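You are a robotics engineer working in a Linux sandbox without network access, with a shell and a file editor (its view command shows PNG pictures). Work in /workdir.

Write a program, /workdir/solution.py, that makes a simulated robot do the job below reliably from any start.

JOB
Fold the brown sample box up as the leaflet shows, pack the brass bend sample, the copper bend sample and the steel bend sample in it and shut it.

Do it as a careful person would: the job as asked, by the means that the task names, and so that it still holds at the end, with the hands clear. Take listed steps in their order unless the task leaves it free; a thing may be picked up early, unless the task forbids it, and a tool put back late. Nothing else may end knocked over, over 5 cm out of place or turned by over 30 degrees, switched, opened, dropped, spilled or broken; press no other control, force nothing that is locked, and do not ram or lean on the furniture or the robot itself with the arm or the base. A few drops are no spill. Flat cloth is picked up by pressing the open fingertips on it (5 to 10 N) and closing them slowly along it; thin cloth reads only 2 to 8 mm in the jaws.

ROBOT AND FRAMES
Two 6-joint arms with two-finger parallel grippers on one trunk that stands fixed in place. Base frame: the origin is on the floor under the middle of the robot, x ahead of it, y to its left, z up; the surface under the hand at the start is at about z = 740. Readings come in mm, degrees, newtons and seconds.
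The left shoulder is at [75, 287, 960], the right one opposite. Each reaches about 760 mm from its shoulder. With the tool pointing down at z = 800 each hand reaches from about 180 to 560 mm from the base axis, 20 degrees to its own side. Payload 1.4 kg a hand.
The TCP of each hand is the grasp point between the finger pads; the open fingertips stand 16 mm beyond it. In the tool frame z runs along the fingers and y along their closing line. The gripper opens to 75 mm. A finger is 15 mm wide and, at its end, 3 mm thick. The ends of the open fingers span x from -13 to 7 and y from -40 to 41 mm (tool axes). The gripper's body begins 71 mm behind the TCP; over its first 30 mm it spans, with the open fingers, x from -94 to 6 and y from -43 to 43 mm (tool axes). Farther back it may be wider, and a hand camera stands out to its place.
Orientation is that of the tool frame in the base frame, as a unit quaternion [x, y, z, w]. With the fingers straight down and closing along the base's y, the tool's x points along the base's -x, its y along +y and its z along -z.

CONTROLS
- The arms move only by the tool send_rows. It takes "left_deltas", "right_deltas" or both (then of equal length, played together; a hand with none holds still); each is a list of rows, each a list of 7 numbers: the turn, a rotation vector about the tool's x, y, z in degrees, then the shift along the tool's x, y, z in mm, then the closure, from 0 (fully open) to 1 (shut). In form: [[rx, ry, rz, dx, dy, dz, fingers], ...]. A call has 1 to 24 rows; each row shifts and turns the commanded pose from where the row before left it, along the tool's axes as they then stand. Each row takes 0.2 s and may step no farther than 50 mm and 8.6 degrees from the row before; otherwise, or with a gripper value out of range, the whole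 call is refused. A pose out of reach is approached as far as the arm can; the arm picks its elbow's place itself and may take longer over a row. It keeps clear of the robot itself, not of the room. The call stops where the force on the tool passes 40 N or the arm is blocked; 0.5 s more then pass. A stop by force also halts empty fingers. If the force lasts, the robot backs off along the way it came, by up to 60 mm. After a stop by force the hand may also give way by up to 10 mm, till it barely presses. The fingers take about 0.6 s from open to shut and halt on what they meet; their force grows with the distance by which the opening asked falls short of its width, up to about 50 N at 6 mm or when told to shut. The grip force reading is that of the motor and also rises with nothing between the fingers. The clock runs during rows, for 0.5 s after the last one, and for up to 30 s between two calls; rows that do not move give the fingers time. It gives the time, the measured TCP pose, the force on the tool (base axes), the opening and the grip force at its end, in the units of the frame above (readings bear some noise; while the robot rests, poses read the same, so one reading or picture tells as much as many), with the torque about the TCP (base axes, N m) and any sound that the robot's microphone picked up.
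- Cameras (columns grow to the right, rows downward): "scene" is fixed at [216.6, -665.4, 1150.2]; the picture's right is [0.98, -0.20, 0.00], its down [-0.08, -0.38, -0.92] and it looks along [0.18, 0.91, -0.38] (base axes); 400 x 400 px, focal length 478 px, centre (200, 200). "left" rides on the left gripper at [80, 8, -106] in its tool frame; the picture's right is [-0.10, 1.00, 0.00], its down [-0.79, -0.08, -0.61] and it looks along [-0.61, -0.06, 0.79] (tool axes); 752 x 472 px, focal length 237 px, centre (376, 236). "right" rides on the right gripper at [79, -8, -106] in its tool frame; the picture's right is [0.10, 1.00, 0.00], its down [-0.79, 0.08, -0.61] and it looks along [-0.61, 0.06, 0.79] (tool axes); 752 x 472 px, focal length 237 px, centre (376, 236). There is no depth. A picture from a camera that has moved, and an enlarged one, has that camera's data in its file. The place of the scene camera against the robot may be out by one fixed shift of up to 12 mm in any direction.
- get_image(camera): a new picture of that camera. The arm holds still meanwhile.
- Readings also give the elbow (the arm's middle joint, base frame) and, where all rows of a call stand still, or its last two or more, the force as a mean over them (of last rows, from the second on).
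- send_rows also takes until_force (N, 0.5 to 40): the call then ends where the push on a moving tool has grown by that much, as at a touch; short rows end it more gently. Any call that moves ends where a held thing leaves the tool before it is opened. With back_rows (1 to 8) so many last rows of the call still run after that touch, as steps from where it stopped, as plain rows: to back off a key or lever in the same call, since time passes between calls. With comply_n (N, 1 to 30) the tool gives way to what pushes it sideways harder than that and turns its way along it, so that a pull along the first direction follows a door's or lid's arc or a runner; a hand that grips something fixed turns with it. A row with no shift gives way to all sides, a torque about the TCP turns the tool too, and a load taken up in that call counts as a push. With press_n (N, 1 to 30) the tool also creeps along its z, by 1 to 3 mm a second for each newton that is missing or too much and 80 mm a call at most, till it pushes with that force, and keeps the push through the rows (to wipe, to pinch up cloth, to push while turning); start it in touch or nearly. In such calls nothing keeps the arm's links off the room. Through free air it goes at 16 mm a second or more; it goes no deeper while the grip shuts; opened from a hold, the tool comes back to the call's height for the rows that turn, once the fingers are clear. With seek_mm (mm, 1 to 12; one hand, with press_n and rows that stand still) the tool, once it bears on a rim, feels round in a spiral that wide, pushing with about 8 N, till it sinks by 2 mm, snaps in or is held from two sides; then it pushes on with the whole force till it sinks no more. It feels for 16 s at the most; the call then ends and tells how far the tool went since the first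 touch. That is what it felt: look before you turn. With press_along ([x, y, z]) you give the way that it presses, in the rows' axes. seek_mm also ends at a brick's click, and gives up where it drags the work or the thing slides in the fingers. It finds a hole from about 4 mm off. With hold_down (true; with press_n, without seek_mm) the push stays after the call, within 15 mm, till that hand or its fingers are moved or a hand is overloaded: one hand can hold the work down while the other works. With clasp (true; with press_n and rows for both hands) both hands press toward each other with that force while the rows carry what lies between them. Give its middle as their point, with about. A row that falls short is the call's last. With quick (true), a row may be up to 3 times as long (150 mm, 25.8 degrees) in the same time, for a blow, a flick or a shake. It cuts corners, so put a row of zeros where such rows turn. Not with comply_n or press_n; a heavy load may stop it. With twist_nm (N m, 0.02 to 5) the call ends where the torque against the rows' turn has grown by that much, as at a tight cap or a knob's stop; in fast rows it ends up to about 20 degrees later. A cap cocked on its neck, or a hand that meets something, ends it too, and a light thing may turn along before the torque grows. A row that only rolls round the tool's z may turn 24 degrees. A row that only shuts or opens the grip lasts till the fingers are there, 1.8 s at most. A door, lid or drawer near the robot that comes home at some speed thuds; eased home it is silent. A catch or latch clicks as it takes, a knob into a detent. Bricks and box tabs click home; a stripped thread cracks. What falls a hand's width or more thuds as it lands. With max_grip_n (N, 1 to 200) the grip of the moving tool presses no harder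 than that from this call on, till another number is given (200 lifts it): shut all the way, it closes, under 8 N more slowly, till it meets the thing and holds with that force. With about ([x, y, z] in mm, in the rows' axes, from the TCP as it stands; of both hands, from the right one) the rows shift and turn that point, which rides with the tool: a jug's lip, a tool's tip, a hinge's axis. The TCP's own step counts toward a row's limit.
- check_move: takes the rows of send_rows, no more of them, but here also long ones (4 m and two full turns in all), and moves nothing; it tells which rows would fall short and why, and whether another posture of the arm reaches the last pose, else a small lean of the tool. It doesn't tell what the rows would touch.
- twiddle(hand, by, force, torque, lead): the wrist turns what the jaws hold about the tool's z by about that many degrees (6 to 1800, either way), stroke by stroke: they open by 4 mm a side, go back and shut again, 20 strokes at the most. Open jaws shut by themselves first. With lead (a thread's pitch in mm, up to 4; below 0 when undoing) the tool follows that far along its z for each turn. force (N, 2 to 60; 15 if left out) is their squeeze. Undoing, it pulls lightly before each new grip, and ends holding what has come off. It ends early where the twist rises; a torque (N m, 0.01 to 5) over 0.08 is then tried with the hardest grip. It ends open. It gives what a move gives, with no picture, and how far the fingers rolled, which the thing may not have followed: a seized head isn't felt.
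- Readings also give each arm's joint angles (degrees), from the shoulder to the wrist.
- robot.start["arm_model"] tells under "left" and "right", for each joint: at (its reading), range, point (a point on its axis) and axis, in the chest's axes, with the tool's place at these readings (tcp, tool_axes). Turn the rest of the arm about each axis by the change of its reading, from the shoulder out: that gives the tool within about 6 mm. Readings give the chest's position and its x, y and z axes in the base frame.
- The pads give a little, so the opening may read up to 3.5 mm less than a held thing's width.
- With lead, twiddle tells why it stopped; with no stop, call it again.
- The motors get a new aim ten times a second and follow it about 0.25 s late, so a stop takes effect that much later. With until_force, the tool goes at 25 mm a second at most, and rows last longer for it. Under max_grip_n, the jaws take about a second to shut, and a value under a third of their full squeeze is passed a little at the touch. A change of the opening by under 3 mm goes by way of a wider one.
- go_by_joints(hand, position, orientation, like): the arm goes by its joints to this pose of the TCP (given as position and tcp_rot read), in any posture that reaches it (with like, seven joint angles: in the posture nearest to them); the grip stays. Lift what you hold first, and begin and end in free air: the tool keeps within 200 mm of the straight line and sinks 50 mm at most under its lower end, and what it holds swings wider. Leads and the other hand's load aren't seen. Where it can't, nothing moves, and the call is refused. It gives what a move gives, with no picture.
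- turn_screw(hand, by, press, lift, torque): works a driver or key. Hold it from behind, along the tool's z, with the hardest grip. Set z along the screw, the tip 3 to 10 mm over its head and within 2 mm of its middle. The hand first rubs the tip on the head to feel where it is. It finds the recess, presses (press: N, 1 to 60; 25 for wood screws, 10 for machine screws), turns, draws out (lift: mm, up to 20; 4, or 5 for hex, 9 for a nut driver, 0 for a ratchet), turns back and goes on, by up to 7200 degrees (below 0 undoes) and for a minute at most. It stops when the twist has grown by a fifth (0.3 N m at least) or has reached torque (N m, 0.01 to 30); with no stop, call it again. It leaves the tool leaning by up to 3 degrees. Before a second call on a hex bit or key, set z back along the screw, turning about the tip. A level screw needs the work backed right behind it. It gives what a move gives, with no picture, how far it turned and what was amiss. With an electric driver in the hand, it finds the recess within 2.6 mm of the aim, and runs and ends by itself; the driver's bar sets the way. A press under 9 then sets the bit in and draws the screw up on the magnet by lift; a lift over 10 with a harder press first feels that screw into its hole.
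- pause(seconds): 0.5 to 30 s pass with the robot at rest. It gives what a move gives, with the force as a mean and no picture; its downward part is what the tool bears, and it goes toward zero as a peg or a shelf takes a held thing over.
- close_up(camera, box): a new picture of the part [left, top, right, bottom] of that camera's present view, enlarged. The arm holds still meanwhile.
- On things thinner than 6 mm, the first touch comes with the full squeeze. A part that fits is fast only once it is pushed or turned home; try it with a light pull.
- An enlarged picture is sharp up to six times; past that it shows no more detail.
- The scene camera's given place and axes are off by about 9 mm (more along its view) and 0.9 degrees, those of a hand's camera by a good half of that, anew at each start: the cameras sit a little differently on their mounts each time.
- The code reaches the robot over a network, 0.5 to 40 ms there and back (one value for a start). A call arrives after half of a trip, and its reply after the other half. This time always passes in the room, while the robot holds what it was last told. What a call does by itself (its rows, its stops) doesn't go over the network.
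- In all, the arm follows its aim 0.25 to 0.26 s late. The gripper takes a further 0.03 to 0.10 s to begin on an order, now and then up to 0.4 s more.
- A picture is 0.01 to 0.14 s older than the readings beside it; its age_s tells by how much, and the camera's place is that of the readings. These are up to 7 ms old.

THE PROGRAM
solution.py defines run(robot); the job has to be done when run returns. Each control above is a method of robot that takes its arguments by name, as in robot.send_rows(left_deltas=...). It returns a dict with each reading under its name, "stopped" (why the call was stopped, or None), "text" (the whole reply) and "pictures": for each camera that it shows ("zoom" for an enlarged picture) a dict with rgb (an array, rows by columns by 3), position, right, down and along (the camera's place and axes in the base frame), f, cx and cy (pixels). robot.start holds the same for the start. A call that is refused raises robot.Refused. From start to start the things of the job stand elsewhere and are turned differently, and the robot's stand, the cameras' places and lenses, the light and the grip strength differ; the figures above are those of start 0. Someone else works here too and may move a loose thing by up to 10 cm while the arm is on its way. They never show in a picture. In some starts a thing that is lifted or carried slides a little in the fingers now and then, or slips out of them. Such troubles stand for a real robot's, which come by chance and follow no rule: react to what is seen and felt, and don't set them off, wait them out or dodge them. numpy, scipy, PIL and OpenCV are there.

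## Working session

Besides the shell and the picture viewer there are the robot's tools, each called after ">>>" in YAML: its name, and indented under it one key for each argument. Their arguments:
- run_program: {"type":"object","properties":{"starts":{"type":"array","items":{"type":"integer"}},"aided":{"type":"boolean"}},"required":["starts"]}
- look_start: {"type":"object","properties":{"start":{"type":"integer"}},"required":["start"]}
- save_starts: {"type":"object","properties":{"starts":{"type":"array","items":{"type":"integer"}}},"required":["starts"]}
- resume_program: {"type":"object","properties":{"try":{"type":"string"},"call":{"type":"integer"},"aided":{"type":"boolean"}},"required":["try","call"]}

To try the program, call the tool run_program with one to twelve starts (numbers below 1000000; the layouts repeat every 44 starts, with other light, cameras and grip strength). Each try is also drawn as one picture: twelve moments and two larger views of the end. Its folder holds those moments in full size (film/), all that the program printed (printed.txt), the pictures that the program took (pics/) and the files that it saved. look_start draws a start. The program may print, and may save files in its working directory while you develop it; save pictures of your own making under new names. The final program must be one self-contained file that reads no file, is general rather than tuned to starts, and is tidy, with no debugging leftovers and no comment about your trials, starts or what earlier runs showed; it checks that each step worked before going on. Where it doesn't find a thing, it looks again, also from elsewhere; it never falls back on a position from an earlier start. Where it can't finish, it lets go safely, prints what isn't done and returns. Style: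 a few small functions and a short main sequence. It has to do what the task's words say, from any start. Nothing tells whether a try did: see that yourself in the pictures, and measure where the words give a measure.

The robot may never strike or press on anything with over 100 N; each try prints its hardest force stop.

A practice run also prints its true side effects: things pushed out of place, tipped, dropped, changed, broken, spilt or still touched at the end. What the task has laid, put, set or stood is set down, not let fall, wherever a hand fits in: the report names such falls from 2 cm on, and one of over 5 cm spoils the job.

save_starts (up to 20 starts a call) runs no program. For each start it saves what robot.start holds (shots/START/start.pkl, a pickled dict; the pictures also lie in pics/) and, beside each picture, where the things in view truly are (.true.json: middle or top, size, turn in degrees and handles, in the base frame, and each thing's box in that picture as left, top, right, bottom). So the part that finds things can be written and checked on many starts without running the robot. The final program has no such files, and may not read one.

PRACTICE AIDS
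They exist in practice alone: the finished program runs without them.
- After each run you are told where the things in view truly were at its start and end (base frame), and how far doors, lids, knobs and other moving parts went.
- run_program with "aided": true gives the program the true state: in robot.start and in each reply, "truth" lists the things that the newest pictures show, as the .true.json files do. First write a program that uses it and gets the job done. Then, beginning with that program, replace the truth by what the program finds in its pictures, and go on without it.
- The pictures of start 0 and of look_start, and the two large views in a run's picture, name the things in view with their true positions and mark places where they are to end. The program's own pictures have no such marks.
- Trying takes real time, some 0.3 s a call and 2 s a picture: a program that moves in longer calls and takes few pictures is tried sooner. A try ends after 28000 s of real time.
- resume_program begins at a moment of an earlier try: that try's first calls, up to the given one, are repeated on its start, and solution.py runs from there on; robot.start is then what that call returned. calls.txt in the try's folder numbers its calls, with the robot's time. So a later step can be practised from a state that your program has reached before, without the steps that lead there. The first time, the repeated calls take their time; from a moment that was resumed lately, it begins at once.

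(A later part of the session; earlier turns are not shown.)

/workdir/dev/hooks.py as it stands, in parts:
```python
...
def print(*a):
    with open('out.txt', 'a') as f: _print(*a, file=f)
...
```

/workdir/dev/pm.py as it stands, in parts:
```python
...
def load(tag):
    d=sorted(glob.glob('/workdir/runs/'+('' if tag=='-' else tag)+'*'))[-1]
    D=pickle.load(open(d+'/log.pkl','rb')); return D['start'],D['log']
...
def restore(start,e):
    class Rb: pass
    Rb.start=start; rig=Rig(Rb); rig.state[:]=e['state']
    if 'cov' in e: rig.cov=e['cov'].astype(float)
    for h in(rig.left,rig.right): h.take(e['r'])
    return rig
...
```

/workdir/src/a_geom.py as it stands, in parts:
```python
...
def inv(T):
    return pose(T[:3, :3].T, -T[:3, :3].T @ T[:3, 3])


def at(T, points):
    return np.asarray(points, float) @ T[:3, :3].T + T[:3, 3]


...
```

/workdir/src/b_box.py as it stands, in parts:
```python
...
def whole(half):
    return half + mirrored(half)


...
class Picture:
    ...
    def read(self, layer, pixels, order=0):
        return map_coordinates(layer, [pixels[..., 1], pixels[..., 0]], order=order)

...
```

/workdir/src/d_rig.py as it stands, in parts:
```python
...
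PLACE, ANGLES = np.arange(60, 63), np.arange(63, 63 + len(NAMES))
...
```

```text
truly, at the end (base frame, mm): brown sample box middle [414.0, 44.0, 741.0], turned 2.0 degrees; brass bend sample middle [468.0, -285.0, 749.0], turned -171.0 degrees; brown sample box inside top [414.0, 45.0, 743.0], turned 2.0 degrees; steel bend sample middle [255.0, -308.0, 749.0], turned -121.0 degrees; brown sample box inner wall middle [416.0, -33.0, 796.0], turned to 52.5 degrees (shut 90.0, open 0.0); brown sample box wall top middle [417.0, -60.0, 791.0], turned to 55.9 degrees (shut 90.0, open 0.0); brown sample box front wall middle [417.0, -51.0, 765.0], turned to 65.6 degrees (shut 90.0, open 0.0); brown sample box left front ear middle [360.0, -28.0, 771.0], turned to 111.5 degrees (shut 90.0, open 0.0); brown sample box left side middle [331.0, 41.0, 767.0], turned to 80.8 degrees (shut 90.0, open 0.0); brown sample box right side middle [497.0, 46.0, 767.0], turned to 80.8 degrees (shut 90.0, open 0.0); brown sample box left back ear middle [357.0, 117.0, 771.0], turned to 101.8 degrees (shut 90.0, open 0.0); brown sample box back wall middle [411.0, 153.0, 742.0], turned to -0.0 degrees (shut 90.0, open 0.0); brown sample box right back ear middle [495.0, 155.0, 767.0], turned to -0.8 degrees (shut 90.0, open 0.0); brown sample box lid flap middle [406.0, 358.0, 742.0], turned to 0.2 degrees (shut 90.0, open 0.0); brown sample box left lid wing middle [314.0, 259.0, 742.0], turned to 0.2 degrees (shut 90.0, open 0.0); brown sample box lid middle [409.0, 258.0, 742.0], turned to -0.0 degrees (shut 90.0, open 0.0)
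truly, parts that move: brown sample box left side turns from 90 (shut) to 0 (open) degrees: -0 at the start, -0 to 138.9 on the way, 80.8 at the end; brown sample box left front ear turns from 90 (shut) to 0 (open) degrees: 0 at the start, -7.6 to 164.6 on the way, 111.5 at the end; brown sample box front wall turns from 90 (shut) to 0 (open) degrees: 0 at the start, -0.1 to 91.4 on the way, 65.6 at the end; brown sample box wall top turns from 90 (shut) to 0 (open) degrees: 0 at the start, 0 to 79.9 on the way, 55.9 at the end; brown sample box inner wall turns from 90 (shut) to 0 (open) degrees: 0 at the start, 0 to 117.2 on the way, 52.5 at the end; brown sample box left back ear turns from 90 (shut) to 0 (open) degrees: -0 at the start, -7.6 to 172 on the way, 101.8 at the end; brown sample box back wall turns from 90 (shut) to 0 (open) degrees: -0.1 at the start, -0.7 to 2.4 on the way, -0 at the end; brown sample box right side turns from 90 (shut) to 0 (open) degrees: -0 at the start, -0 to 136.9 on the way, 80.8 at the end

start 5: the program ran to its end; ended at 776 s after 868 calls; force stops 1, the hardest at 40 N; side effects: gift copper is still touched; picture: runs/075_start5/film.png
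truly, at the start (base frame, mm): brown sample box middle [444.0, 33.0, 742.0], turned 13.0 degrees; brass bend sample middle [360.0, -202.0, 749.0], turned 135.0 degrees; brown sample box inside top [443.0, 34.0, 743.0], turned 13.0 degrees; copper bend sample middle [257.0, -78.0, 749.0], turned 151.0 degrees; steel bend sample middle [597.0, -170.0, 749.0], turned -6.0 degrees; brown sample box left back ear middle [318.0, 116.0, 742.0], turned to -0.0 degrees (shut 90.0, open 0.0); brown sample box left side middle [342.0, 10.0, 742.0], turned to -0.0 degrees (shut 90.0, open 0.0); brown sample box back wall middle [420.0, 140.0, 742.0], turned to -0.1 degrees (shut 90.0, open 0.0); brown sample box left lid wing middle [304.0, 224.0, 741.0], turned to 0.0 degrees (shut 90.0, open 0.0); brown sample box left front ear middle [366.0, -98.0, 742.0], turned to 0.0 degrees (shut 90.0, open 0.0); brown sample box inner wall middle [481.0, -130.0, 742.0], turned to 0.0 degrees (shut 90.0, open 0.0); brown sample box wall top middle [474.0, -103.0, 742.0], turned to 0.0 degrees (shut 90.0, open 0.0); brown sample box lid middle [396.0, 242.0, 741.0], turned to 0.1 degrees (shut 90.0, open 0.0); brown sample box front wall middle [468.0, -74.0, 742.0], turned to 0.0 degrees (shut 90.0, open 0.0); brown sample box right back ear middle [522.0, 162.0, 742.0], turned to -0.0 degrees (shut 90.0, open 0.0); brown sample box right side middle [546.0, 56.0, 742.0], turned to -0.0 degrees (shut 90.0, open 0.0)
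truly, at the end (base frame, mm): brown sample box middle [406.0, 37.0, 741.0], turned -3.0 degrees; brass bend sample middle [360.0, -202.0, 749.0], turned 135.0 degrees; brown sample box inside top [406.0, 38.0, 743.0], turned -3.0 degrees; copper bend sample middle [247.0, -87.0, 780.0], turned 147.0 degrees; steel bend sample middle [597.0, -170.0, 749.0], turned -6.0 degrees; brown sample box left front ear middle [351.0, -41.0, 768.0], turned to 89.6 degrees (shut 90.0, open 0.0); brown sample box left side middle [327.0, 41.0, 767.0], turned to 88.7 degrees (shut 90.0, open 0.0); brown sample box wall top middle [402.0, -44.0, 793.0], turned to 79.5 degrees (shut 90.0, open 0.0); brown sample box front wall middle [401.0, -48.0, 767.0], turned to 89.5 degrees (shut 90.0, open 0.0); brown sample box inner wall middle [402.0, -41.0, 769.0], turned to 99.5 degrees (shut 90.0, open 0.0); brown sample box left back ear middle [360.0, 120.0, 768.0], turned to 91.0 degrees (shut 90.0, open 0.0); brown sample box lid flap middle [424.0, 350.0, 742.0], turned to 0.3 degrees (shut 90.0, open 0.0); brown sample box left lid wing middle [324.0, 259.0, 742.0], turned to 0.2 degrees (shut 90.0, open 0.0); brown sample box right side middle [486.0, 32.0, 767.0], turned to 88.7 degrees (shut 90.0, open 0.0); brown sample box lid middle [418.0, 251.0, 741.0], turned to -0.0 degrees (shut 90.0, open 0.0); brown sample box back wall middle [412.0, 146.0, 741.0], turned to 0.0 degrees (shut 90.0, open 0.0)
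truly, parts that move: brown sample box left back ear turns from 90 (shut) to 0 (open) degrees: -0 at the start, -7.7 to 172 on the way, 91 at the end; brown sample box left side turns from 90 (shut) to 0 (open) degrees: -0 at the start, -0 to 138.8 on the way, 88.7 at the end; brown sample box back wall turns from 90 (shut) to 0 (open) degrees: -0.1 at the start, -1 to 1.7 on the way, 0 at the end; brown sample box left lid wing turns from 90 (shut) to 0 (open) degrees: 0 at the start, 0 to 0.3 on the way, 0.2 at the end; brown sample box left front ear turns from 90 (shut) to 0 (open) degrees: 0 at the start, -7.8 to 164.3 on the way, 89.6 at the end; brown sample box inner wall turns from 90 (shut) to 0 (open) degrees: 0 at the start, -0.6 to 108.8 on the way, 99.5 at the end; brown sample box wall top turns from 90 (shut) to 0 (open) degrees: 0 at the start, 0 to 94.7 on the way, 79.5 at the end; brown sample box lid turns from 90 (shut) to 0 (open) degrees: 0.1 at the start, -0.3 to 0.1 on the way, -0 at the end

start 6: the program ran to its end; ended at 685 s after 773 calls; force stops 0; side effects: none; picture: runs/075_start6/film.png
truly, at the start (base frame, mm): brown sample box middle [404.0, 216.0, 742.0], turned -6.0 degrees; brass bend sample middle [473.0, -89.0, 749.0], turned 19.0 degrees; brown sample box inside top [404.0, 217.0, 743.0], turned -6.0 degrees; copper bend sample middle [298.0, -146.0, 749.0], turned 78.0 degrees; steel bend sample middle [482.0, -206.0, 749.0], turned -179.0 degrees; brown sample box left side middle [300.0, 227.0, 742.0], turned to -0.0 degrees (shut 90.0, open 0.0); brown sample box front wall middle [392.0, 107.0, 742.0], turned to 0.0 degrees (shut 90.0, open 0.0); brown sample box left front ear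 middle [288.0, 118.0, 742.0], turned to 0.0 degrees (shut 90.0, open 0.0); brown sample box wall top middle [388.0, 78.0, 742.0], turned to 0.0 degrees (shut 90.0, open 0.0); brown sample box inner wall middle [385.0, 50.0, 742.0], turned to 0.0 degrees (shut 90.0, open 0.0); brown sample box left back ear middle [312.0, 336.0, 742.0], turned to -0.0 degrees (shut 90.0, open 0.0); brown sample box back wall middle [416.0, 325.0, 742.0], turned to -0.1 degrees (shut 90.0, open 0.0); brown sample box right side middle [508.0, 204.0, 742.0], turned to -0.0 degrees (shut 90.0, open 0.0); brown sample box right front ear middle [495.0, 95.0, 742.0], turned to 0.0 degrees (shut 90.0, open 0.0); brown sample box right back ear middle [520.0, 313.0, 742.0], turned to -0.0 degrees (shut 90.0, open 0.0); brown sample box lid middle [427.0, 429.0, 741.0], turned to 0.1 degrees (shut 90.0, open 0.0)
truly, at the end (base frame, mm): brown sample box middle [407.0, 181.0, 741.0], turned 1.0 degrees; brass bend sample middle [521.0, -102.0, 749.0], turned 23.0 degrees; brown sample box inside top [407.0, 183.0, 743.0], turned 1.0 degrees; copper bend sample middle [298.0, -146.0, 749.0], turned 78.0 degrees; steel bend sample middle [482.0, -206.0, 749.0], turned -179.0 degrees; brown sample box inner wall middle [410.0, 73.0, 803.0], turned to 71.1 degrees (shut 90.0, open 0.0); brown sample box right side middle [494.0, 183.0, 766.0], turned to 73.2 degrees (shut 90.0, open 0.0); brown sample box left side middle [320.0, 179.0, 766.0], turned to 72.0 degrees (shut 90.0, open 0.0); brown sample box right front ear middle [468.0, 98.0, 774.0], turned to 82.7 degrees (shut 90.0, open 0.0); brown sample box left front ear middle [350.0, 97.0, 775.0], turned to 86.2 degrees (shut 90.0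, open 0.0); brown sample box front wall middle [410.0, 79.0, 760.0], turned to 45.1 degrees (shut 90.0, open 0.0); brown sample box wall top middle [410.0, 59.0, 781.0], turned to 10.6 degrees (shut 90.0, open 0.0); brown sample box back wall middle [405.0, 291.0, 742.0], turned to 0.1 degrees (shut 90.0, open 0.0); brown sample box right back ear middle [492.0, 293.0, 766.0], turned to -0.9 degrees (shut 90.0, open 0.0); brown sample box left back ear middle [318.0, 289.0, 766.0], turned to 0.6 degrees (shut 90.0, open 0.0); brown sample box lid middle [402.0, 396.0, 742.0], turned to -0.2 degrees (shut 90.0, open 0.0)
truly, parts that move: brown sample box left side turns from 90 (shut) to 0 (open) degrees: -0 at the start, -0 to 139.1 on the way, 72 at the end; brown sample box front wall turns from 90 (shut) to 0 (open) degrees: 0 at the start, -0.1 to 91.4 on the way, 45.1 at the end; brown sample box left front ear turns from 90 (shut) to 0 (open) degrees: 0 at the start, -8.3 to 168 on the way, 86.2 at the end; brown sample box wall top turns from 90 (shut) to 0 (open) degrees: 0 at the start, -15.1 to 80 on the way, 10.6 at the end; brown sample box inner wall turns from 90 (shut) to 0 (open) degrees: 0 at the start, 0 to 123.5 on the way, 71.1 at the end; brown sample box left back ear turns from 90 (shut) to 0 (open) degrees: -0 at the start, -8.3 to 0.7 on the way, 0.6 at the end; brown sample box back wall turns from 90 (shut) to 0 (open) degrees: -0.1 at the start, -0.1 to 3 on the way, 0.1 at the end; brown sample box right side turns from 90 (shut) to 0 (open) degrees: -0 at the start, -0 to 137.2 on the way, 73.2 at the end

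start 8: the program ran to its end; ended at 776 s after 918 calls; force stops 0; side effects: none; picture: runs/075_start8/film.png
truly, at the start (base frame, mm): brown sample box middle [378.0, 143.0, 742.0], turned -9.0 degrees; brass bend sample middle [462.0, -121.0, 749.0], turned -149.0 degrees; brown sample box inside top [379.0, 145.0, 743.0], turned -9.0 degrees; copper bend sample middle [438.0, -255.0, 749.0], turned -148.0 degrees; steel bend sample middle [293.0, -233.0, 749.0], turned 76.0 degrees; brown sample box left front ear middle [258.0, 51.0, 742.0], turned to 0.0 degrees (shut 90.0, open 0.0); brown sample box left side middle [275.0, 159.0, 742.0], turned to -0.0 degrees (shut 90.0, open 0.0); brown sample box front wall middle [362.0, 35.0, 742.0], turned to 0.0 degrees (shut 90.0, open 0.0); brown sample box wall top middle [357.0, 6.0, 742.0], turned to 0.0 degrees (shut 90.0, open 0.0); brown sample box inner wall middle [353.0, -22.0, 742.0], turned to 0.0 degrees (shut 90.0, open 0.0); brown sample box left back ear middle [292.0, 267.0, 742.0], turned to -0.0 degrees (shut 90.0, open 0.0); brown sample box back wall middle [395.0, 252.0, 742.0], turned to -0.1 degrees (shut 90.0, open 0.0); brown sample box right front ear middle [465.0, 19.0, 742.0], turned to 0.0 degrees (shut 90.0, open 0.0); brown sample box right side middle [482.0, 128.0, 742.0], turned to -0.0 degrees (shut 90.0, open 0.0); brown sample box right back ear middle [498.0, 236.0, 742.0], turned to -0.0 degrees (shut 90.0, open 0.0); brown sample box left lid wing middle [318.0, 373.0, 741.0], turned to 0.0 degrees (shut 90.0, open 0.0)
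truly, at the end (base frame, mm): brown sample box middle [397.0, 41.0, 741.0], turned -1.0 degrees; brass bend sample middle [367.0, 19.0, 752.0], turned 178.0 degrees; brown sample box inside top [397.0, 43.0, 743.0], turned -1.0 degrees; copper bend sample middle [424.0, 50.0, 752.0], turned 178.0 degrees; steel bend sample middle [293.0, -233.0, 749.0], turned 76.0 degrees; brown sample box wall top middle [395.0, -40.0, 793.0], turned to 78.5 degrees (shut 90.0, open 0.0); brown sample box right side middle [476.0, 40.0, 767.0], turned to 88.6 degrees (shut 90.0, open 0.0); brown sample box front wall middle [395.0, -43.0, 767.0], turned to 89.6 degrees (shut 90.0, open 0.0); brown sample box inner wall middle [395.0, -36.0, 769.0], turned to 100.5 degrees (shut 90.0, open 0.0); brown sample box left front ear middle [345.0, -39.0, 768.0], turned to 89.6 degrees (shut 90.0, open 0.0); leaflet middle [694.0, 31.0, 873.0], turned -103.0 degrees; brown sample box right back ear middle [449.0, 120.0, 768.0], turned to 91.6 degrees (shut 90.0, open 0.0); brown sample box lid flap middle [402.0, 355.0, 742.0], turned to 0.2 degrees (shut 90.0, open 0.0); brown sample box left lid wing middle [306.0, 260.0, 742.0], turned to 0.2 degrees (shut 90.0, open 0.0); brown sample box left side middle [317.0, 42.0, 767.0], turned to 88.7 degrees (shut 90.0, open 0.0); brown sample box lid middle [401.0, 255.0, 742.0], turned to -0.0 degrees (shut 90.0, open 0.0)
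truly, parts that move: brown sample box left front ear turns from 90 (shut) to 0 (open) degrees: 0 at the start, -8.1 to 166.7 on the way, 89.6 at the end; brown sample box left side turns from 90 (shut) to 0 (open) degrees: -0 at the start, -0 to 139 on the way, 88.7 at the end; brown sample box front wall turns from 90 (shut) to 0 (open) degrees: 0 at the start, -0.2 to 91.4 on the way, 89.6 at the end; brown sample box wall top turns from 90 (shut) to 0 (open) degrees: 0 at the start, 0 to 96.5 on the way, 78.5 at the end; brown sample box inner wall turns from 90 (shut) to 0 (open) degrees: 0 at the start, 0 to 111.1 on the way, 100.5 at the end; brown sample box left back ear turns from 90 (shut) to 0 (open) degrees: -0 at the start, -8.1 to 172 on the way, 90.8 at the end; brown sample box back wall turns from 90 (shut) to 0 (open) degrees: -0.1 at the start, -0.6 to 2.4 on the way, 0 at the end; brown sample box right front ear turns from 90 (shut) to 0 (open) degrees: 0 at the start, -4.8 to 163.9 on the way, 89.6 at the end
```

```bash
cd /workdir; cp solution.py dev/sol_075.py; cat > dev/sum <<'E'
cd /workdir; for d in runs/$1_start*; do echo "== $d: $(grep CKPT $d/out.txt | awk '{printf "%s:%s ", substr($2,1,9), $3}')"; grep -A1 -E "^[a-z_]+: |GAVE" $d/out.txt | grep -v "^--" | cut -c1-${2:-170}; done
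E
sh dev/sum 075
```

```text
== runs/075_start0: survey:60 raise_sid:438 fold_fron:549 roll_fron:662 fold_back:743 pack_samp:900 crease_li:1230 shut_box:1361 
== runs/075_start1: survey:60 raise_sid:410 fold_fron:508 
roll_front: the front wall does not hold the sides
   at 563 roll_front:1555 [405. 152.  -2.] 
roll_front: the front wall does not hold the sides
   at 659 roll_front:1555 [401. 154.  -2.] 
roll_front: the front wall does not hold the sides
   at 751 roll_front:1555 [396. 155.  -3.] 
GAVE UP 
== runs/075_start11: survey:60 raise_sid:567 fold_fron:682 
roll_front: the front wall does not hold the sides
   at 672 roll_front:1555 [391. 153.   3.] 
roll_front: the front wall does not hold the sides
   at 759 roll_front:1555 [385. 155.   3.] 
roll_front: the front wall does not hold the sides
   at 860 roll_front:1555 [380. 157.   3.] 
GAVE UP 
== runs/075_start15: survey:60 raise_sid:460 fold_fron:558 
roll_front: the front wall does not hold the sides
   at 573 roll_front:1555 [411. 144.  -2.] 
roll_front: the front wall does not hold the sides
   at 668 roll_front:1555 [404. 148.  -0.] 
roll_front: the front wall does not hold the sides
   at 764 roll_front:1555 [404. 160.   0.] 
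GAVE UP 
== runs/075_start16: 
survey: the right hand cannot reach
   at 36 survey:870>calibrate:771>leaned:422 [500. 276.  13.] 
survey: the box is not to be seen
   at 64 survey:868>calibrate:773 [537. 122. -51.] 
survey: the left hand cannot reach
   at 85 survey:868>calibrate:771>leaned:422 [624. -36. -59.] 
GAVE UP 
== runs/075_start18: survey:60 raise_sid:486 fold_fron:659 
roll_front: left hand would fall short: row 7, 8 (row 7: the arm would meet the robot's body; short by 25.0 mm and 3.0 degrees; no clear posture reaches the last pose fro
   at 607 roll_front:1546>roll_over:1515>straddle:1424>fly:550 [249. 138.   0.] 
roll_front: there is no hold on the blank
   at 617 roll_front:1546>roll_over:1513>arrange:1042>drag:1864>drag:949>riding:930 [249. 138.   0.] 
roll_front: there is no hold on the blank
   at 626 roll_front:1546>roll_over:1513>arrange:1042>drag:1864>drag:949>riding:930 [249. 138.   0.] 
GAVE UP 
== runs/075_start2: survey:60 raise_sid:417 fold_fron:532 
roll_front: the front wall does not hold the sides
   at 560 roll_front:1555 [386. 157.   3.] 
roll_front: the front wall does not hold the sides
   at 649 roll_front:1555 [379. 160.   3.] 
roll_front: the left hand cannot reach
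   at 659 roll_front:1546>roll_over:1514>look_at_flap:1210>leaned:422 [372. 158.   2.] 
GAVE UP 
== runs/075_start3: survey:60 raise_sid:319 fold_fron:428 roll_fron:753 
roll_front: the front wall does not hold the sides
   at 484 roll_front:1555 [398. 144.   2.] 
roll_front: the front wall does not hold the sides
   at 578 roll_front:1555 [395. 150.   4.] 
fold_back_ears: the near back ear does not stay in
   at 748 fold_back_ears:1576 [390.  44.   3.] NBE=99
fold_back_ears: the near back ear does not stay in
   at 820 fold_back_ears:1576 [386.  45.   5.] NBE=102
fold_back_ears: the front wall is not in the hand
   at 865 fold_back_ears:1565>grip_front:982 [388.  26.   1.] NS=81 FS=81 NFE=112 FW=66 WT=56 IW=52
GAVE UP 
== runs/075_start4: survey:60 raise_sid:369 fold_fron:502 
roll_front: the front wall does not hold the sides
   at 554 roll_front:1555 [396. 143.  -0.] 
roll_front: the front wall does not hold the sides
   at 649 roll_front:1555 [396. 150.   3.] 
roll_front: the front wall does not hold the sides
   at 740 roll_front:1555 [392. 164.   3.] 
GAVE UP 
== runs/075_start5: survey:60 raise_sid:382 fold_fron:525 roll_fron:630 fold_back:726 
fold_front_ears: stopped in row 7 (left hand): the force on the tool passed its limit at 40 N (the readings are from after the stop); the commanded pose is now the measur
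   at 357 fold_front_ears:1366>arrange:1042>drag:1864>drag:950>slide:916 [415. 142.  -4.] NS=72 NFE=-1 NBE=-1 FBE=-1
pack_samples: the right hand cannot reach
   at 673 pack_samples:1585>pack:1181>leaned:422 [403.  41.  -3.] FBE=97
pack_samples: the right hand cannot reach
   at 724 pack_samples:1585>pack:1181>leaned:422 [402.  43.  -2.] 
pack_samples: the right hand cannot reach
   at 776 pack_samples:1585>pack:1181>leaned:422 [402.  42.  -2.] 
GAVE UP 
== runs/075_start6: survey:60 raise_sid:362 fold_fron:458 
roll_front: the front wall does not hold the sides
   at 501 roll_front:1555 [415. 151.   2.] 
roll_front: the front wall does not hold the sides
   at 588 roll_front:1555 [410. 154.   1.] 
roll_front: the front wall does not hold the sides
   at 685 roll_front:1555 [402. 159.   1.] 
GAVE UP 
== runs/075_start8: survey:60 raise_sid:406 fold_fron:500 roll_fron:613 fold_back:694 
pack_samples: the steel sample is not to be seen
   at 711 pack_samples:1585>pack:1168>find_sample:1858>find_sample:894 [397.  42.  -1.] FBE=92
pack_samples: the steel sample is not to be seen
   at 744 pack_samples:1585>pack:1168>find_sample:1858>find_sample:894 [397.  42.  -1.] 
pack_samples: the steel sample is not to be seen
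   at 776 pack_samples:1585>pack:1168>find_sample:1858>find_sample:894 [397.  42.  -1.] 
GAVE UP 
```

```bash
cd /workdir
for s in 0 5 8 1 2 3 4 6 11 15; do echo "== $s"; awk '/CKPT fold_front/{f=1} f&&/ rolled /{print; exit} f' runs/075_start$s/out.txt | grep -E "over r|stood|down r|shut r|rock|back r|heard" | tail -n +4 | cut -c5-100; done
```

```text
== 0
over r -25,-50,59 F3,2,-9 g54/2 FS=81 FFE=114 WT=65
stood l 72,63,2 F-2,0,-11 g11/10 NS=88 FS=92 FFE=90 FW=87 WT=85
down r -25,-68,29 F3,6,-2 g19/28 FW=89 WT=97 IW=62 BW=2
shut r -25,-68,30 F4,6,-2 g18/50 FS=90 WT=95 IW=66
rock -8 r -27,-68,27 F-4,-4,2 g10/49 WT=70 IW=109 BW=0
back r -27,-70,26 F3,5,-0 g9/40 IW=111
rock 7 r -28,-75,22 F2,4,-14 g11/50 FW=90 WT=79 IW=101
back r -25,-72,25 F-4,-2,0 g9/42 WT=74 IW=106
61.7 heard: click, click
rock 10 r -27,-77,21 F3,3,-14 g12/50 WT=86 IW=95
back r -23,-73,25 F-2,-3,-0 g9/43 WT=80 IW=101
== 5
over r -28,-56,56 F5,8,-14 g54/1 FS=82 FFE=118 WT=66 IW=18
stood l 77,64,2 F-2,1,-12 g12/0 NS=89 FS=88 FFE=121 WT=76
down r -23,-67,28 F4,5,-3 g18/28 FS=90 NFE=91 FFE=90 WT=95 IW=64
shut r -23,-67,29 F4,6,-3 g17/50 WT=92 IW=68
rock -8 r -23,-67,31 F-4,-2,-3 g10/46 WT=68 IW=109
back r -23,-70,28 F3,4,-2 g9/38 WT=77 IW=104
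44.4 heard: click, click
rock 7 r -25,-74,24 F2,2,-17 g11/47 WT=82 IW=98
back r -21,-72,28 F-3,-3,-2 g9/39 
== 8
over r -31,-53,57 F4,7,-12 g54/2 FS=81 NFE=112 FFE=113 WT=56
stood l 73,63,3 F-2,1,-14 g7/5 NS=86 FS=92 NFE=97 FFE=99 WT=70
down r -31,-68,25 F3,5,-0 g21/31 NS=90 NFE=90 FFE=90 FW=89 WT=96 IW=63 BW=2
shut r -31,-68,26 F3,6,-3 g19/48 WT=92 IW=69
rock -8 r -30,-70,23 F-5,-4,-1 g10/50 NS=88 WT=69 IW=111 BW=0
back r -31,-72,23 F2,5,-1 g8/43 WT=71 IW=109
rock 7 r -33,-76,17 F3,5,-13 g11/54 FW=90 WT=79 IW=102
back r -29,-73,22 F-3,-3,1 g9/45 WT=75 IW=106
15.7 heard: click, click
rock 10 r -32,-78,17 F3,4,-14 g13/54 WT=81 IW=100
back r -28,-74,20 F-3,-4,-0 g9/45 WT=79 IW=101
== 1
over r -29,-54,62 F4,12,-16 g55/2 FS=76 IW=50
stood l 72,64,3 F-1,1,-13 g9/2 NS=84 FS=90 NFE=96 FFE=90 IW=84
down r -26,-67,29 F2,7,-2 g24/25 FS=88 NFE=90 WT=36 IW=114
shut r -26,-75,29 F5,6,-2 g8/53 NS=87 WT=56 IW=123
rock 7 r -29,-78,25 F2,5,-17 g10/54 WT=60 IW=119
back r -25,-75,29 F-1,-1,-2 g9/54 WT=58 IW=121
rock 10 r -28,-79,25 F2,4,-17 g12/54 WT=61 IW=119
back r -23,-76,28 F-0,-1,-2 g9/54 WT=58 IW=122
rock 13 r -27,-80,24 F0,2,-16 g14/54 WT=61 IW=119
back r -23,-77,28 F-2,-2,-3 g9/54 WT=58 IW=122
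rock 15 r -26,-81,23 F0,0,-16 g14/55 WT=60 IW=119
back r -22,-78,28 F-1,-1,-3 g9/54 WT=58 IW=122
== 2
over r -27,-52,60 F5,6,-14 g55/2 FS=79 NFE=90 FFE=107 WT=44 IW=37
stood l 69,63,0 F-3,1,-12 g10/0 NS=85 FS=86 NFE=95 FFE=100 WT=62
down r -27,-73,20 F2,4,2 g10/7 NS=88 FS=92 NFE=90 FFE=90 WT=70 IW=110
shut r -26,-72,24 F5,5,0 g8/58 WT=68 IW=112 BW=2
rock 7 r -29,-77,16 F4,6,-13 g11/58 WT=70 IW=110
back r -26,-73,22 F-4,-4,1 g8/58 WT=61 IW=118
rock 10 r -30,-77,18 F2,4,-12 g12/58 WT=66 IW=114
back r -26,-73,23 F-3,-4,1 g8/58 WT=59 IW=120
rock 13 r -29,-77,20 F1,2,-14 g14/58 WT=67 IW=113
back r -26,-74,22 F-3,-3,-1 g8/51 WT=59 IW=120
rock 15 r -29,-79,19 F2,3,-14 g14/58 WT=67 IW=113
back r -26,-74,21 F-1,-1,-3 g8/57 WT=59 IW=120
== 3
over r -26,-51,58 F5,6,-12 g55/2 FS=80 NFE=109 FFE=111 WT=51
stood l 71,64,1 F-4,1,-12 g6/6 NS=86 FS=92 NFE=97 FFE=95 WT=65 IW=32
down r -26,-72,21 F2,3,1 g10/8 NS=88 NFE=90 FFE=90 WT=70 IW=108
shut r -26,-72,22 F4,5,-1 g8/54 
rock 7 r -29,-75,15 F3,5,-12 g11/55 WT=77 IW=103
back r -23,-74,21 F-1,-1,-0 g9/55 WT=70 IW=110
rock 10 r -29,-76,15 F1,4,-12 g13/55 WT=79 IW=102
back r -24,-74,20 F-3,-3,1 g9/55 WT=66 IW=114
68.3 heard: click, click
rock 13 r -28,-76,18 F2,3,-14 g14/55 WT=80 IW=101
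back r -24,-74,21 F-1,-3,-1 g9/55 WT=72 IW=108
== 4
over r -27,-54,60 F5,9,-15 g55/1 FS=77 FFE=107 WT=39 IW=40
stood l 73,64,2 F-1,-1,-14 g13/0 NS=84 FS=84 NFE=96 FFE=105 WT=54
down r -26,-74,19 F2,5,1 g9/6 NS=88 FS=92 NFE=90 FFE=90 WT=70 IW=110
shut r -25,-74,22 F3,6,-1 g8/53 WT=68 IW=112
rock 7 r -28,-78,15 F4,7,-13 g11/55 WT=74 IW=106
back r -25,-75,20 F-3,-4,1 g9/54 WT=65 IW=115
rock 10 r -28,-79,16 F2,5,-12 g13/55 WT=78 IW=102
back r -24,-74,20 F-3,-3,-0 g9/55 WT=64 IW=116
37.4 heard: click, click
rock 13 r -28,-79,17 F2,4,-14 g14/55 WT=80 IW=101
back r -25,-75,20 F-2,-2,-0 g9/54 WT=62 IW=118
== 6
over r -30,-54,58 F5,6,-12 g54/2 FS=79 FFE=111 WT=52
stood l 72,62,2 F-3,0,-12 g11/0 NS=86 FS=86 NFE=104 WT=65
down r -28,-73,18 F3,3,1 g9/9 NS=88 FS=92 NFE=90 FFE=90 WT=70 IW=110
shut r -27,-73,21 F4,5,-0 g8/55 
rock 7 r -31,-76,15 F3,5,-13 g11/57 WT=74 IW=106
back r -26,-73,19 F-4,-4,0 g9/55 WT=66 IW=114
rock 10 r -30,-77,16 F3,4,-12 g12/57 WT=78 IW=103
back r -26,-74,20 F-4,-3,-1 g9/56 WT=66 IW=114
84.7 heard: click, click
rock 13 r -30,-77,17 F2,4,-15 g14/57 WT=80 IW=100 BW=2
back r -26,-74,19 F-4,-4,-1 g9/49 WT=69 IW=111
== 11
over r -29,-53,60 F5,8,-13 g54/2 FS=78 NFE=116 FFE=108 WT=42 IW=38
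stood l 69,62,2 F-3,1,-13 g7/6 NS=85 FS=92 NFE=99 FFE=99 WT=58
down r -29,-73,20 F2,5,2 g10/5 NS=88 NFE=90 FFE=90 WT=69 IW=110
shut r -29,-73,22 F3,5,-1 g8/48 IW=112 BW=2
rock 7 r -30,-78,15 F2,6,-12 g12/50 IW=109
back r -28,-74,20 F-3,-4,2 g9/48 WT=64 IW=116
rock 10 r -30,-79,15 F2,5,-13 g13/50 WT=71 IW=109
back r -28,-74,20 F-4,-4,1 g8/47 WT=60 IW=120
rock 13 r -30,-80,16 F2,3,-13 g15/50 WT=66 IW=114
back r -27,-74,20 F-4,-3,0 g8/49 WT=59 IW=120
rock 15 r -30,-80,17 F2,3,-13 g16/50 WT=66 IW=114
back r -27,-75,20 F-1,-2,-1 g9/50 WT=59 IW=120
== 15
over r -26,-52,60 F3,6,-12 g54/2 FS=78 NFE=108 FFE=107 WT=41 IW=38
stood l 72,64,1 F-4,1,-15 g9/11 NS=84 FS=92 NFE=89 FFE=89 FW=84 WT=58 IW=46
down r -25,-74,18 F3,4,2 g10/6 NS=88 FW=90 WT=70 IW=110
shut r -25,-74,21 F3,5,-0 g8/60 WT=68 IW=112
rock 7 r -28,-78,16 F4,6,-12 g11/60 WT=70 IW=110
back r -25,-74,20 F-3,-3,1 g8/60 WT=62 IW=118
rock 10 r -28,-78,18 F2,4,-13 g12/60 WT=67 IW=113
back r -24,-74,20 F-3,-3,1 g8/59 WT=59 IW=121
rock 13 r -28,-78,19 F2,3,-13 g13/60 WT=66 IW=114 BW=2
back r -25,-74,20 F-3,-2,-0 g8/54 WT=58 IW=121 BW=1
rock 15 r -28,-79,19 F2,3,-15 g14/60 WT=65 IW=114 BW=2
back r -25,-76,19 F-1,-2,-2 g9/59 WT=58 IW=121
```

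```bash
cd /workdir
awk '/CKPT raise_sides/{f=1} f' runs/075_start18/out.txt | cut -c1-130 | head -30; tail -22 runs/075_start8/out.txt | cut -c1-100 | head -12; grep -B3 "^fold_front_ears" runs/075_start5/out.txt | cut -c1-120
```

```text
CKPT raise_sides 486
429 drag [408. 164.  -3.] > [400. 140.   0.] = [392. 134.   2.] [400. 132.   2.]
432 sees ear -1 l 33,-14,82 F-4,2,0 g75/0 NS=71 NFE=-1 NBE=-1
445 stood l 69,65,0 F-3,0,-12 g20/0 FS=81
  look right (112, 65) [-3.1 -1.7 -0.1] [394.2 132.9   2.5]
  look right (112, 65) [-3.3 -1.7 -0. ] [395.  133.3   2.5]
448 sees side 85 l 65,63,0 F-0,1,-11 g19/0 
460 ear r 63,-42,40 F4,4,-0 g0/0 FFE=162
476 sees ear 84 l 34,-17,82 F-3,3,1 g75/0 FS=73 FFE=83
480 sees ear 0 l -35,-24,84 F3,-2,-0 g75/0 
492 stood l -111,83,-17 F3,-0,-1 g17/1 NS=103
  look right (41, 132) [-17.6  -0.3  -2. ] [389.7 138.2   5.9]
  look right (23, 94) [ 82.2 -11.5  -1.1] [362.6 151.  -19.9]
496 sees side 81 l -110,83,-17 F2,-0,-3 g17/2 
506 ear r -69,-38,36 F0,1,-1 g0/12 
  look left (14, 27) [-1.9 -4.4  0. ] [387.  143.    2.6]
  look left (24, 12) [ 0.5 14.1  0. ] [382.8 141.6   9.3]
523 sees ear 0 l -31,-17,82 F3,-3,0 g75/0 NS=71 FFE=77
!! 535.4 heard: thud, thud
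535 stood l -107,92,-16 F2,-1,-1 g18/0 
  look right (0, 142) [0. 0. 0.] [381.9 137.4  10.8]
  look right (0, 142) [0. 0. 0.] [381.9 137.4  10.8]
539 sees side 81 l -107,92,-16 F2,-1,-1 g18/0 
550 ear r -72,-40,34 F-1,-1,-1 g0/9 
  look left (0, 41) [0. 0. 0.] [381.9 137.4  10.8]
  look left (0, 41) [0. 0. 0.] [381.9 137.4  10.8]
  look left (0, 62) [0. 0. 0.] [381.9 137.4  10.8]
  look left (0, 62) [0. 0. 0.] [381.9 137.4  10.8]
  look left (0, 62) [0. 0. 0.] [381.9 137.4  10.8]
  look left (0, 62) [0. 0. 0.] [381.9 137.4  10.8]
510 back r -31,-72,23 F2,5,-1 g8/43 WT=71 IW=109
512 rock 7 r -33,-76,17 F3,5,-13 g11/54 FW=90 WT=79 IW=102
514 back r -29,-73,22 F-3,-3,1 g9/45 WT=75 IW=106
!! 515.7 heard: click, click
516 rock 10 r -32,-78,17 F3,4,-14 g13/54 WT=81 IW=100
517 back r -28,-74,20 F-3,-4,-0 g9/45 WT=79 IW=101
532 rolled 88 93 93 l -0,23,109 F-3,1,0 g75/0 
CKPT roll_front 613
556 tow [402. 149.   1.] > [393.  40.   0.] = [395.  43.  -0.]
579 ear l -73,36,30 F-5,0,1 g0/3 NBE=172
594 ear l 76,38,35 F8,-2,-2 g0/0 FS=89 NBE=91 FBE=172
CKPT fold_back_ears 694
320 over l -46,23,29 F7,0,-9 g75/0 NS=139 NFE=-7 NBE=-7
CKPT raise_sides 382
!! 357.3 stopped in row 7 (left hand): the force on the tool passed its limit at 40 N (the readings are from after the 
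fold_front_ears: stopped in row 7 (left hand): the force on the tool passed its limit at 40 N (the readings are from aft
```

```bash
cd /workdir; cat > /tmp/q.py <<'E'
exec(open('/workdir/dev/pm.py').read().split("if __name__")[0])
f=lambda v:','.join('%.0f'%x for x in v)
start,L=load('075_start5')
for e in L:
    if 349<=e['r']['clock']<=359:
        rig=restore(start,e); s=''
        for h in ('left','right'):
            a=getattr(rig,h); A=e['arms'][h]; s+=' | %s goal %s F %s'%(f(at(inv(rig.box)@a.pose,A['point'])),f(at(inv(rig.box)@A['goal'],A['point'])),f(-np.array(e['r'][h+'_ft_force'])))
        print(e['call'],e['r']['clock'],s,'q',f(np.degrees(rig.left.q)),f(rig.state[PLACE]))
start,L=load('075_start8'); I=[e for e in L if 'pic' in e]
print([(n,round(e['r']['clock'])) for n,e in enumerate(I) if n<20 or 675<e['r']['clock']<715])
E
python3 /tmp/q.py
```

```text
398 350.3  | -2,191,4 goal -4,190,3 F -0,-1,-9 | 0,-37,14 goal 0,-40,12 F -0,-1,-2 q -7,38,108,33,73,-73 415,142,-4
400 351.2  | -2,191,4 goal -4,190,3 F -0,-1,-9 | 1,-43,9 goal 0,-40,12 F -4,-3,0 q -7,38,108,33,73,-73 415,142,-4
402 352.2  | -2,191,4 goal -4,190,3 F 0,-0,-9 | -1,-42,9 goal 0,-40,12 F -0,2,2 q -7,38,108,33,73,-73 415,142,-4
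404 353.8  | -2,191,4 goal -4,190,3 F -0,-1,-8 | -2,-43,3 goal 0,-40,-2 F -2,-2,-6 q -7,38,108,33,73,-73 415,142,-4
406 355.5  | -2,191,4 goal -4,190,3 F -1,-1,-9 | -2,-44,1 goal 0,-40,3 F 0,-0,-10 q -7,38,108,33,73,-73 415,142,-4
408 357.3  | -15,189,5 goal -49,185,3 F 2,1,-1 | -12,-46,4 goal -15,-43,3 F 6,4,-0 q -7,36,111,32,73,-73 415,142,-4
410 358.5  | -15,189,5 goal -15,189,5 F 2,1,-1 | -9,-45,6 goal -12,-46,4 F 5,5,-1 q -7,36,111,32,73,-73 415,142,-4
[(0, 5), (1, 9), (2, 11), (3, 14), (4, 17), (5, 19), (6, 21), (7, 23), (8, 29), (9, 33), (10, 36), (11, 39), (12, 41), (13, 44), (14, 47), (15, 50), (16, 52), (17, 54), (18, 59), (19, 85), (72, 701), (73, 703), (74, 706), (75, 708), (76, 709), (77, 711)]
```

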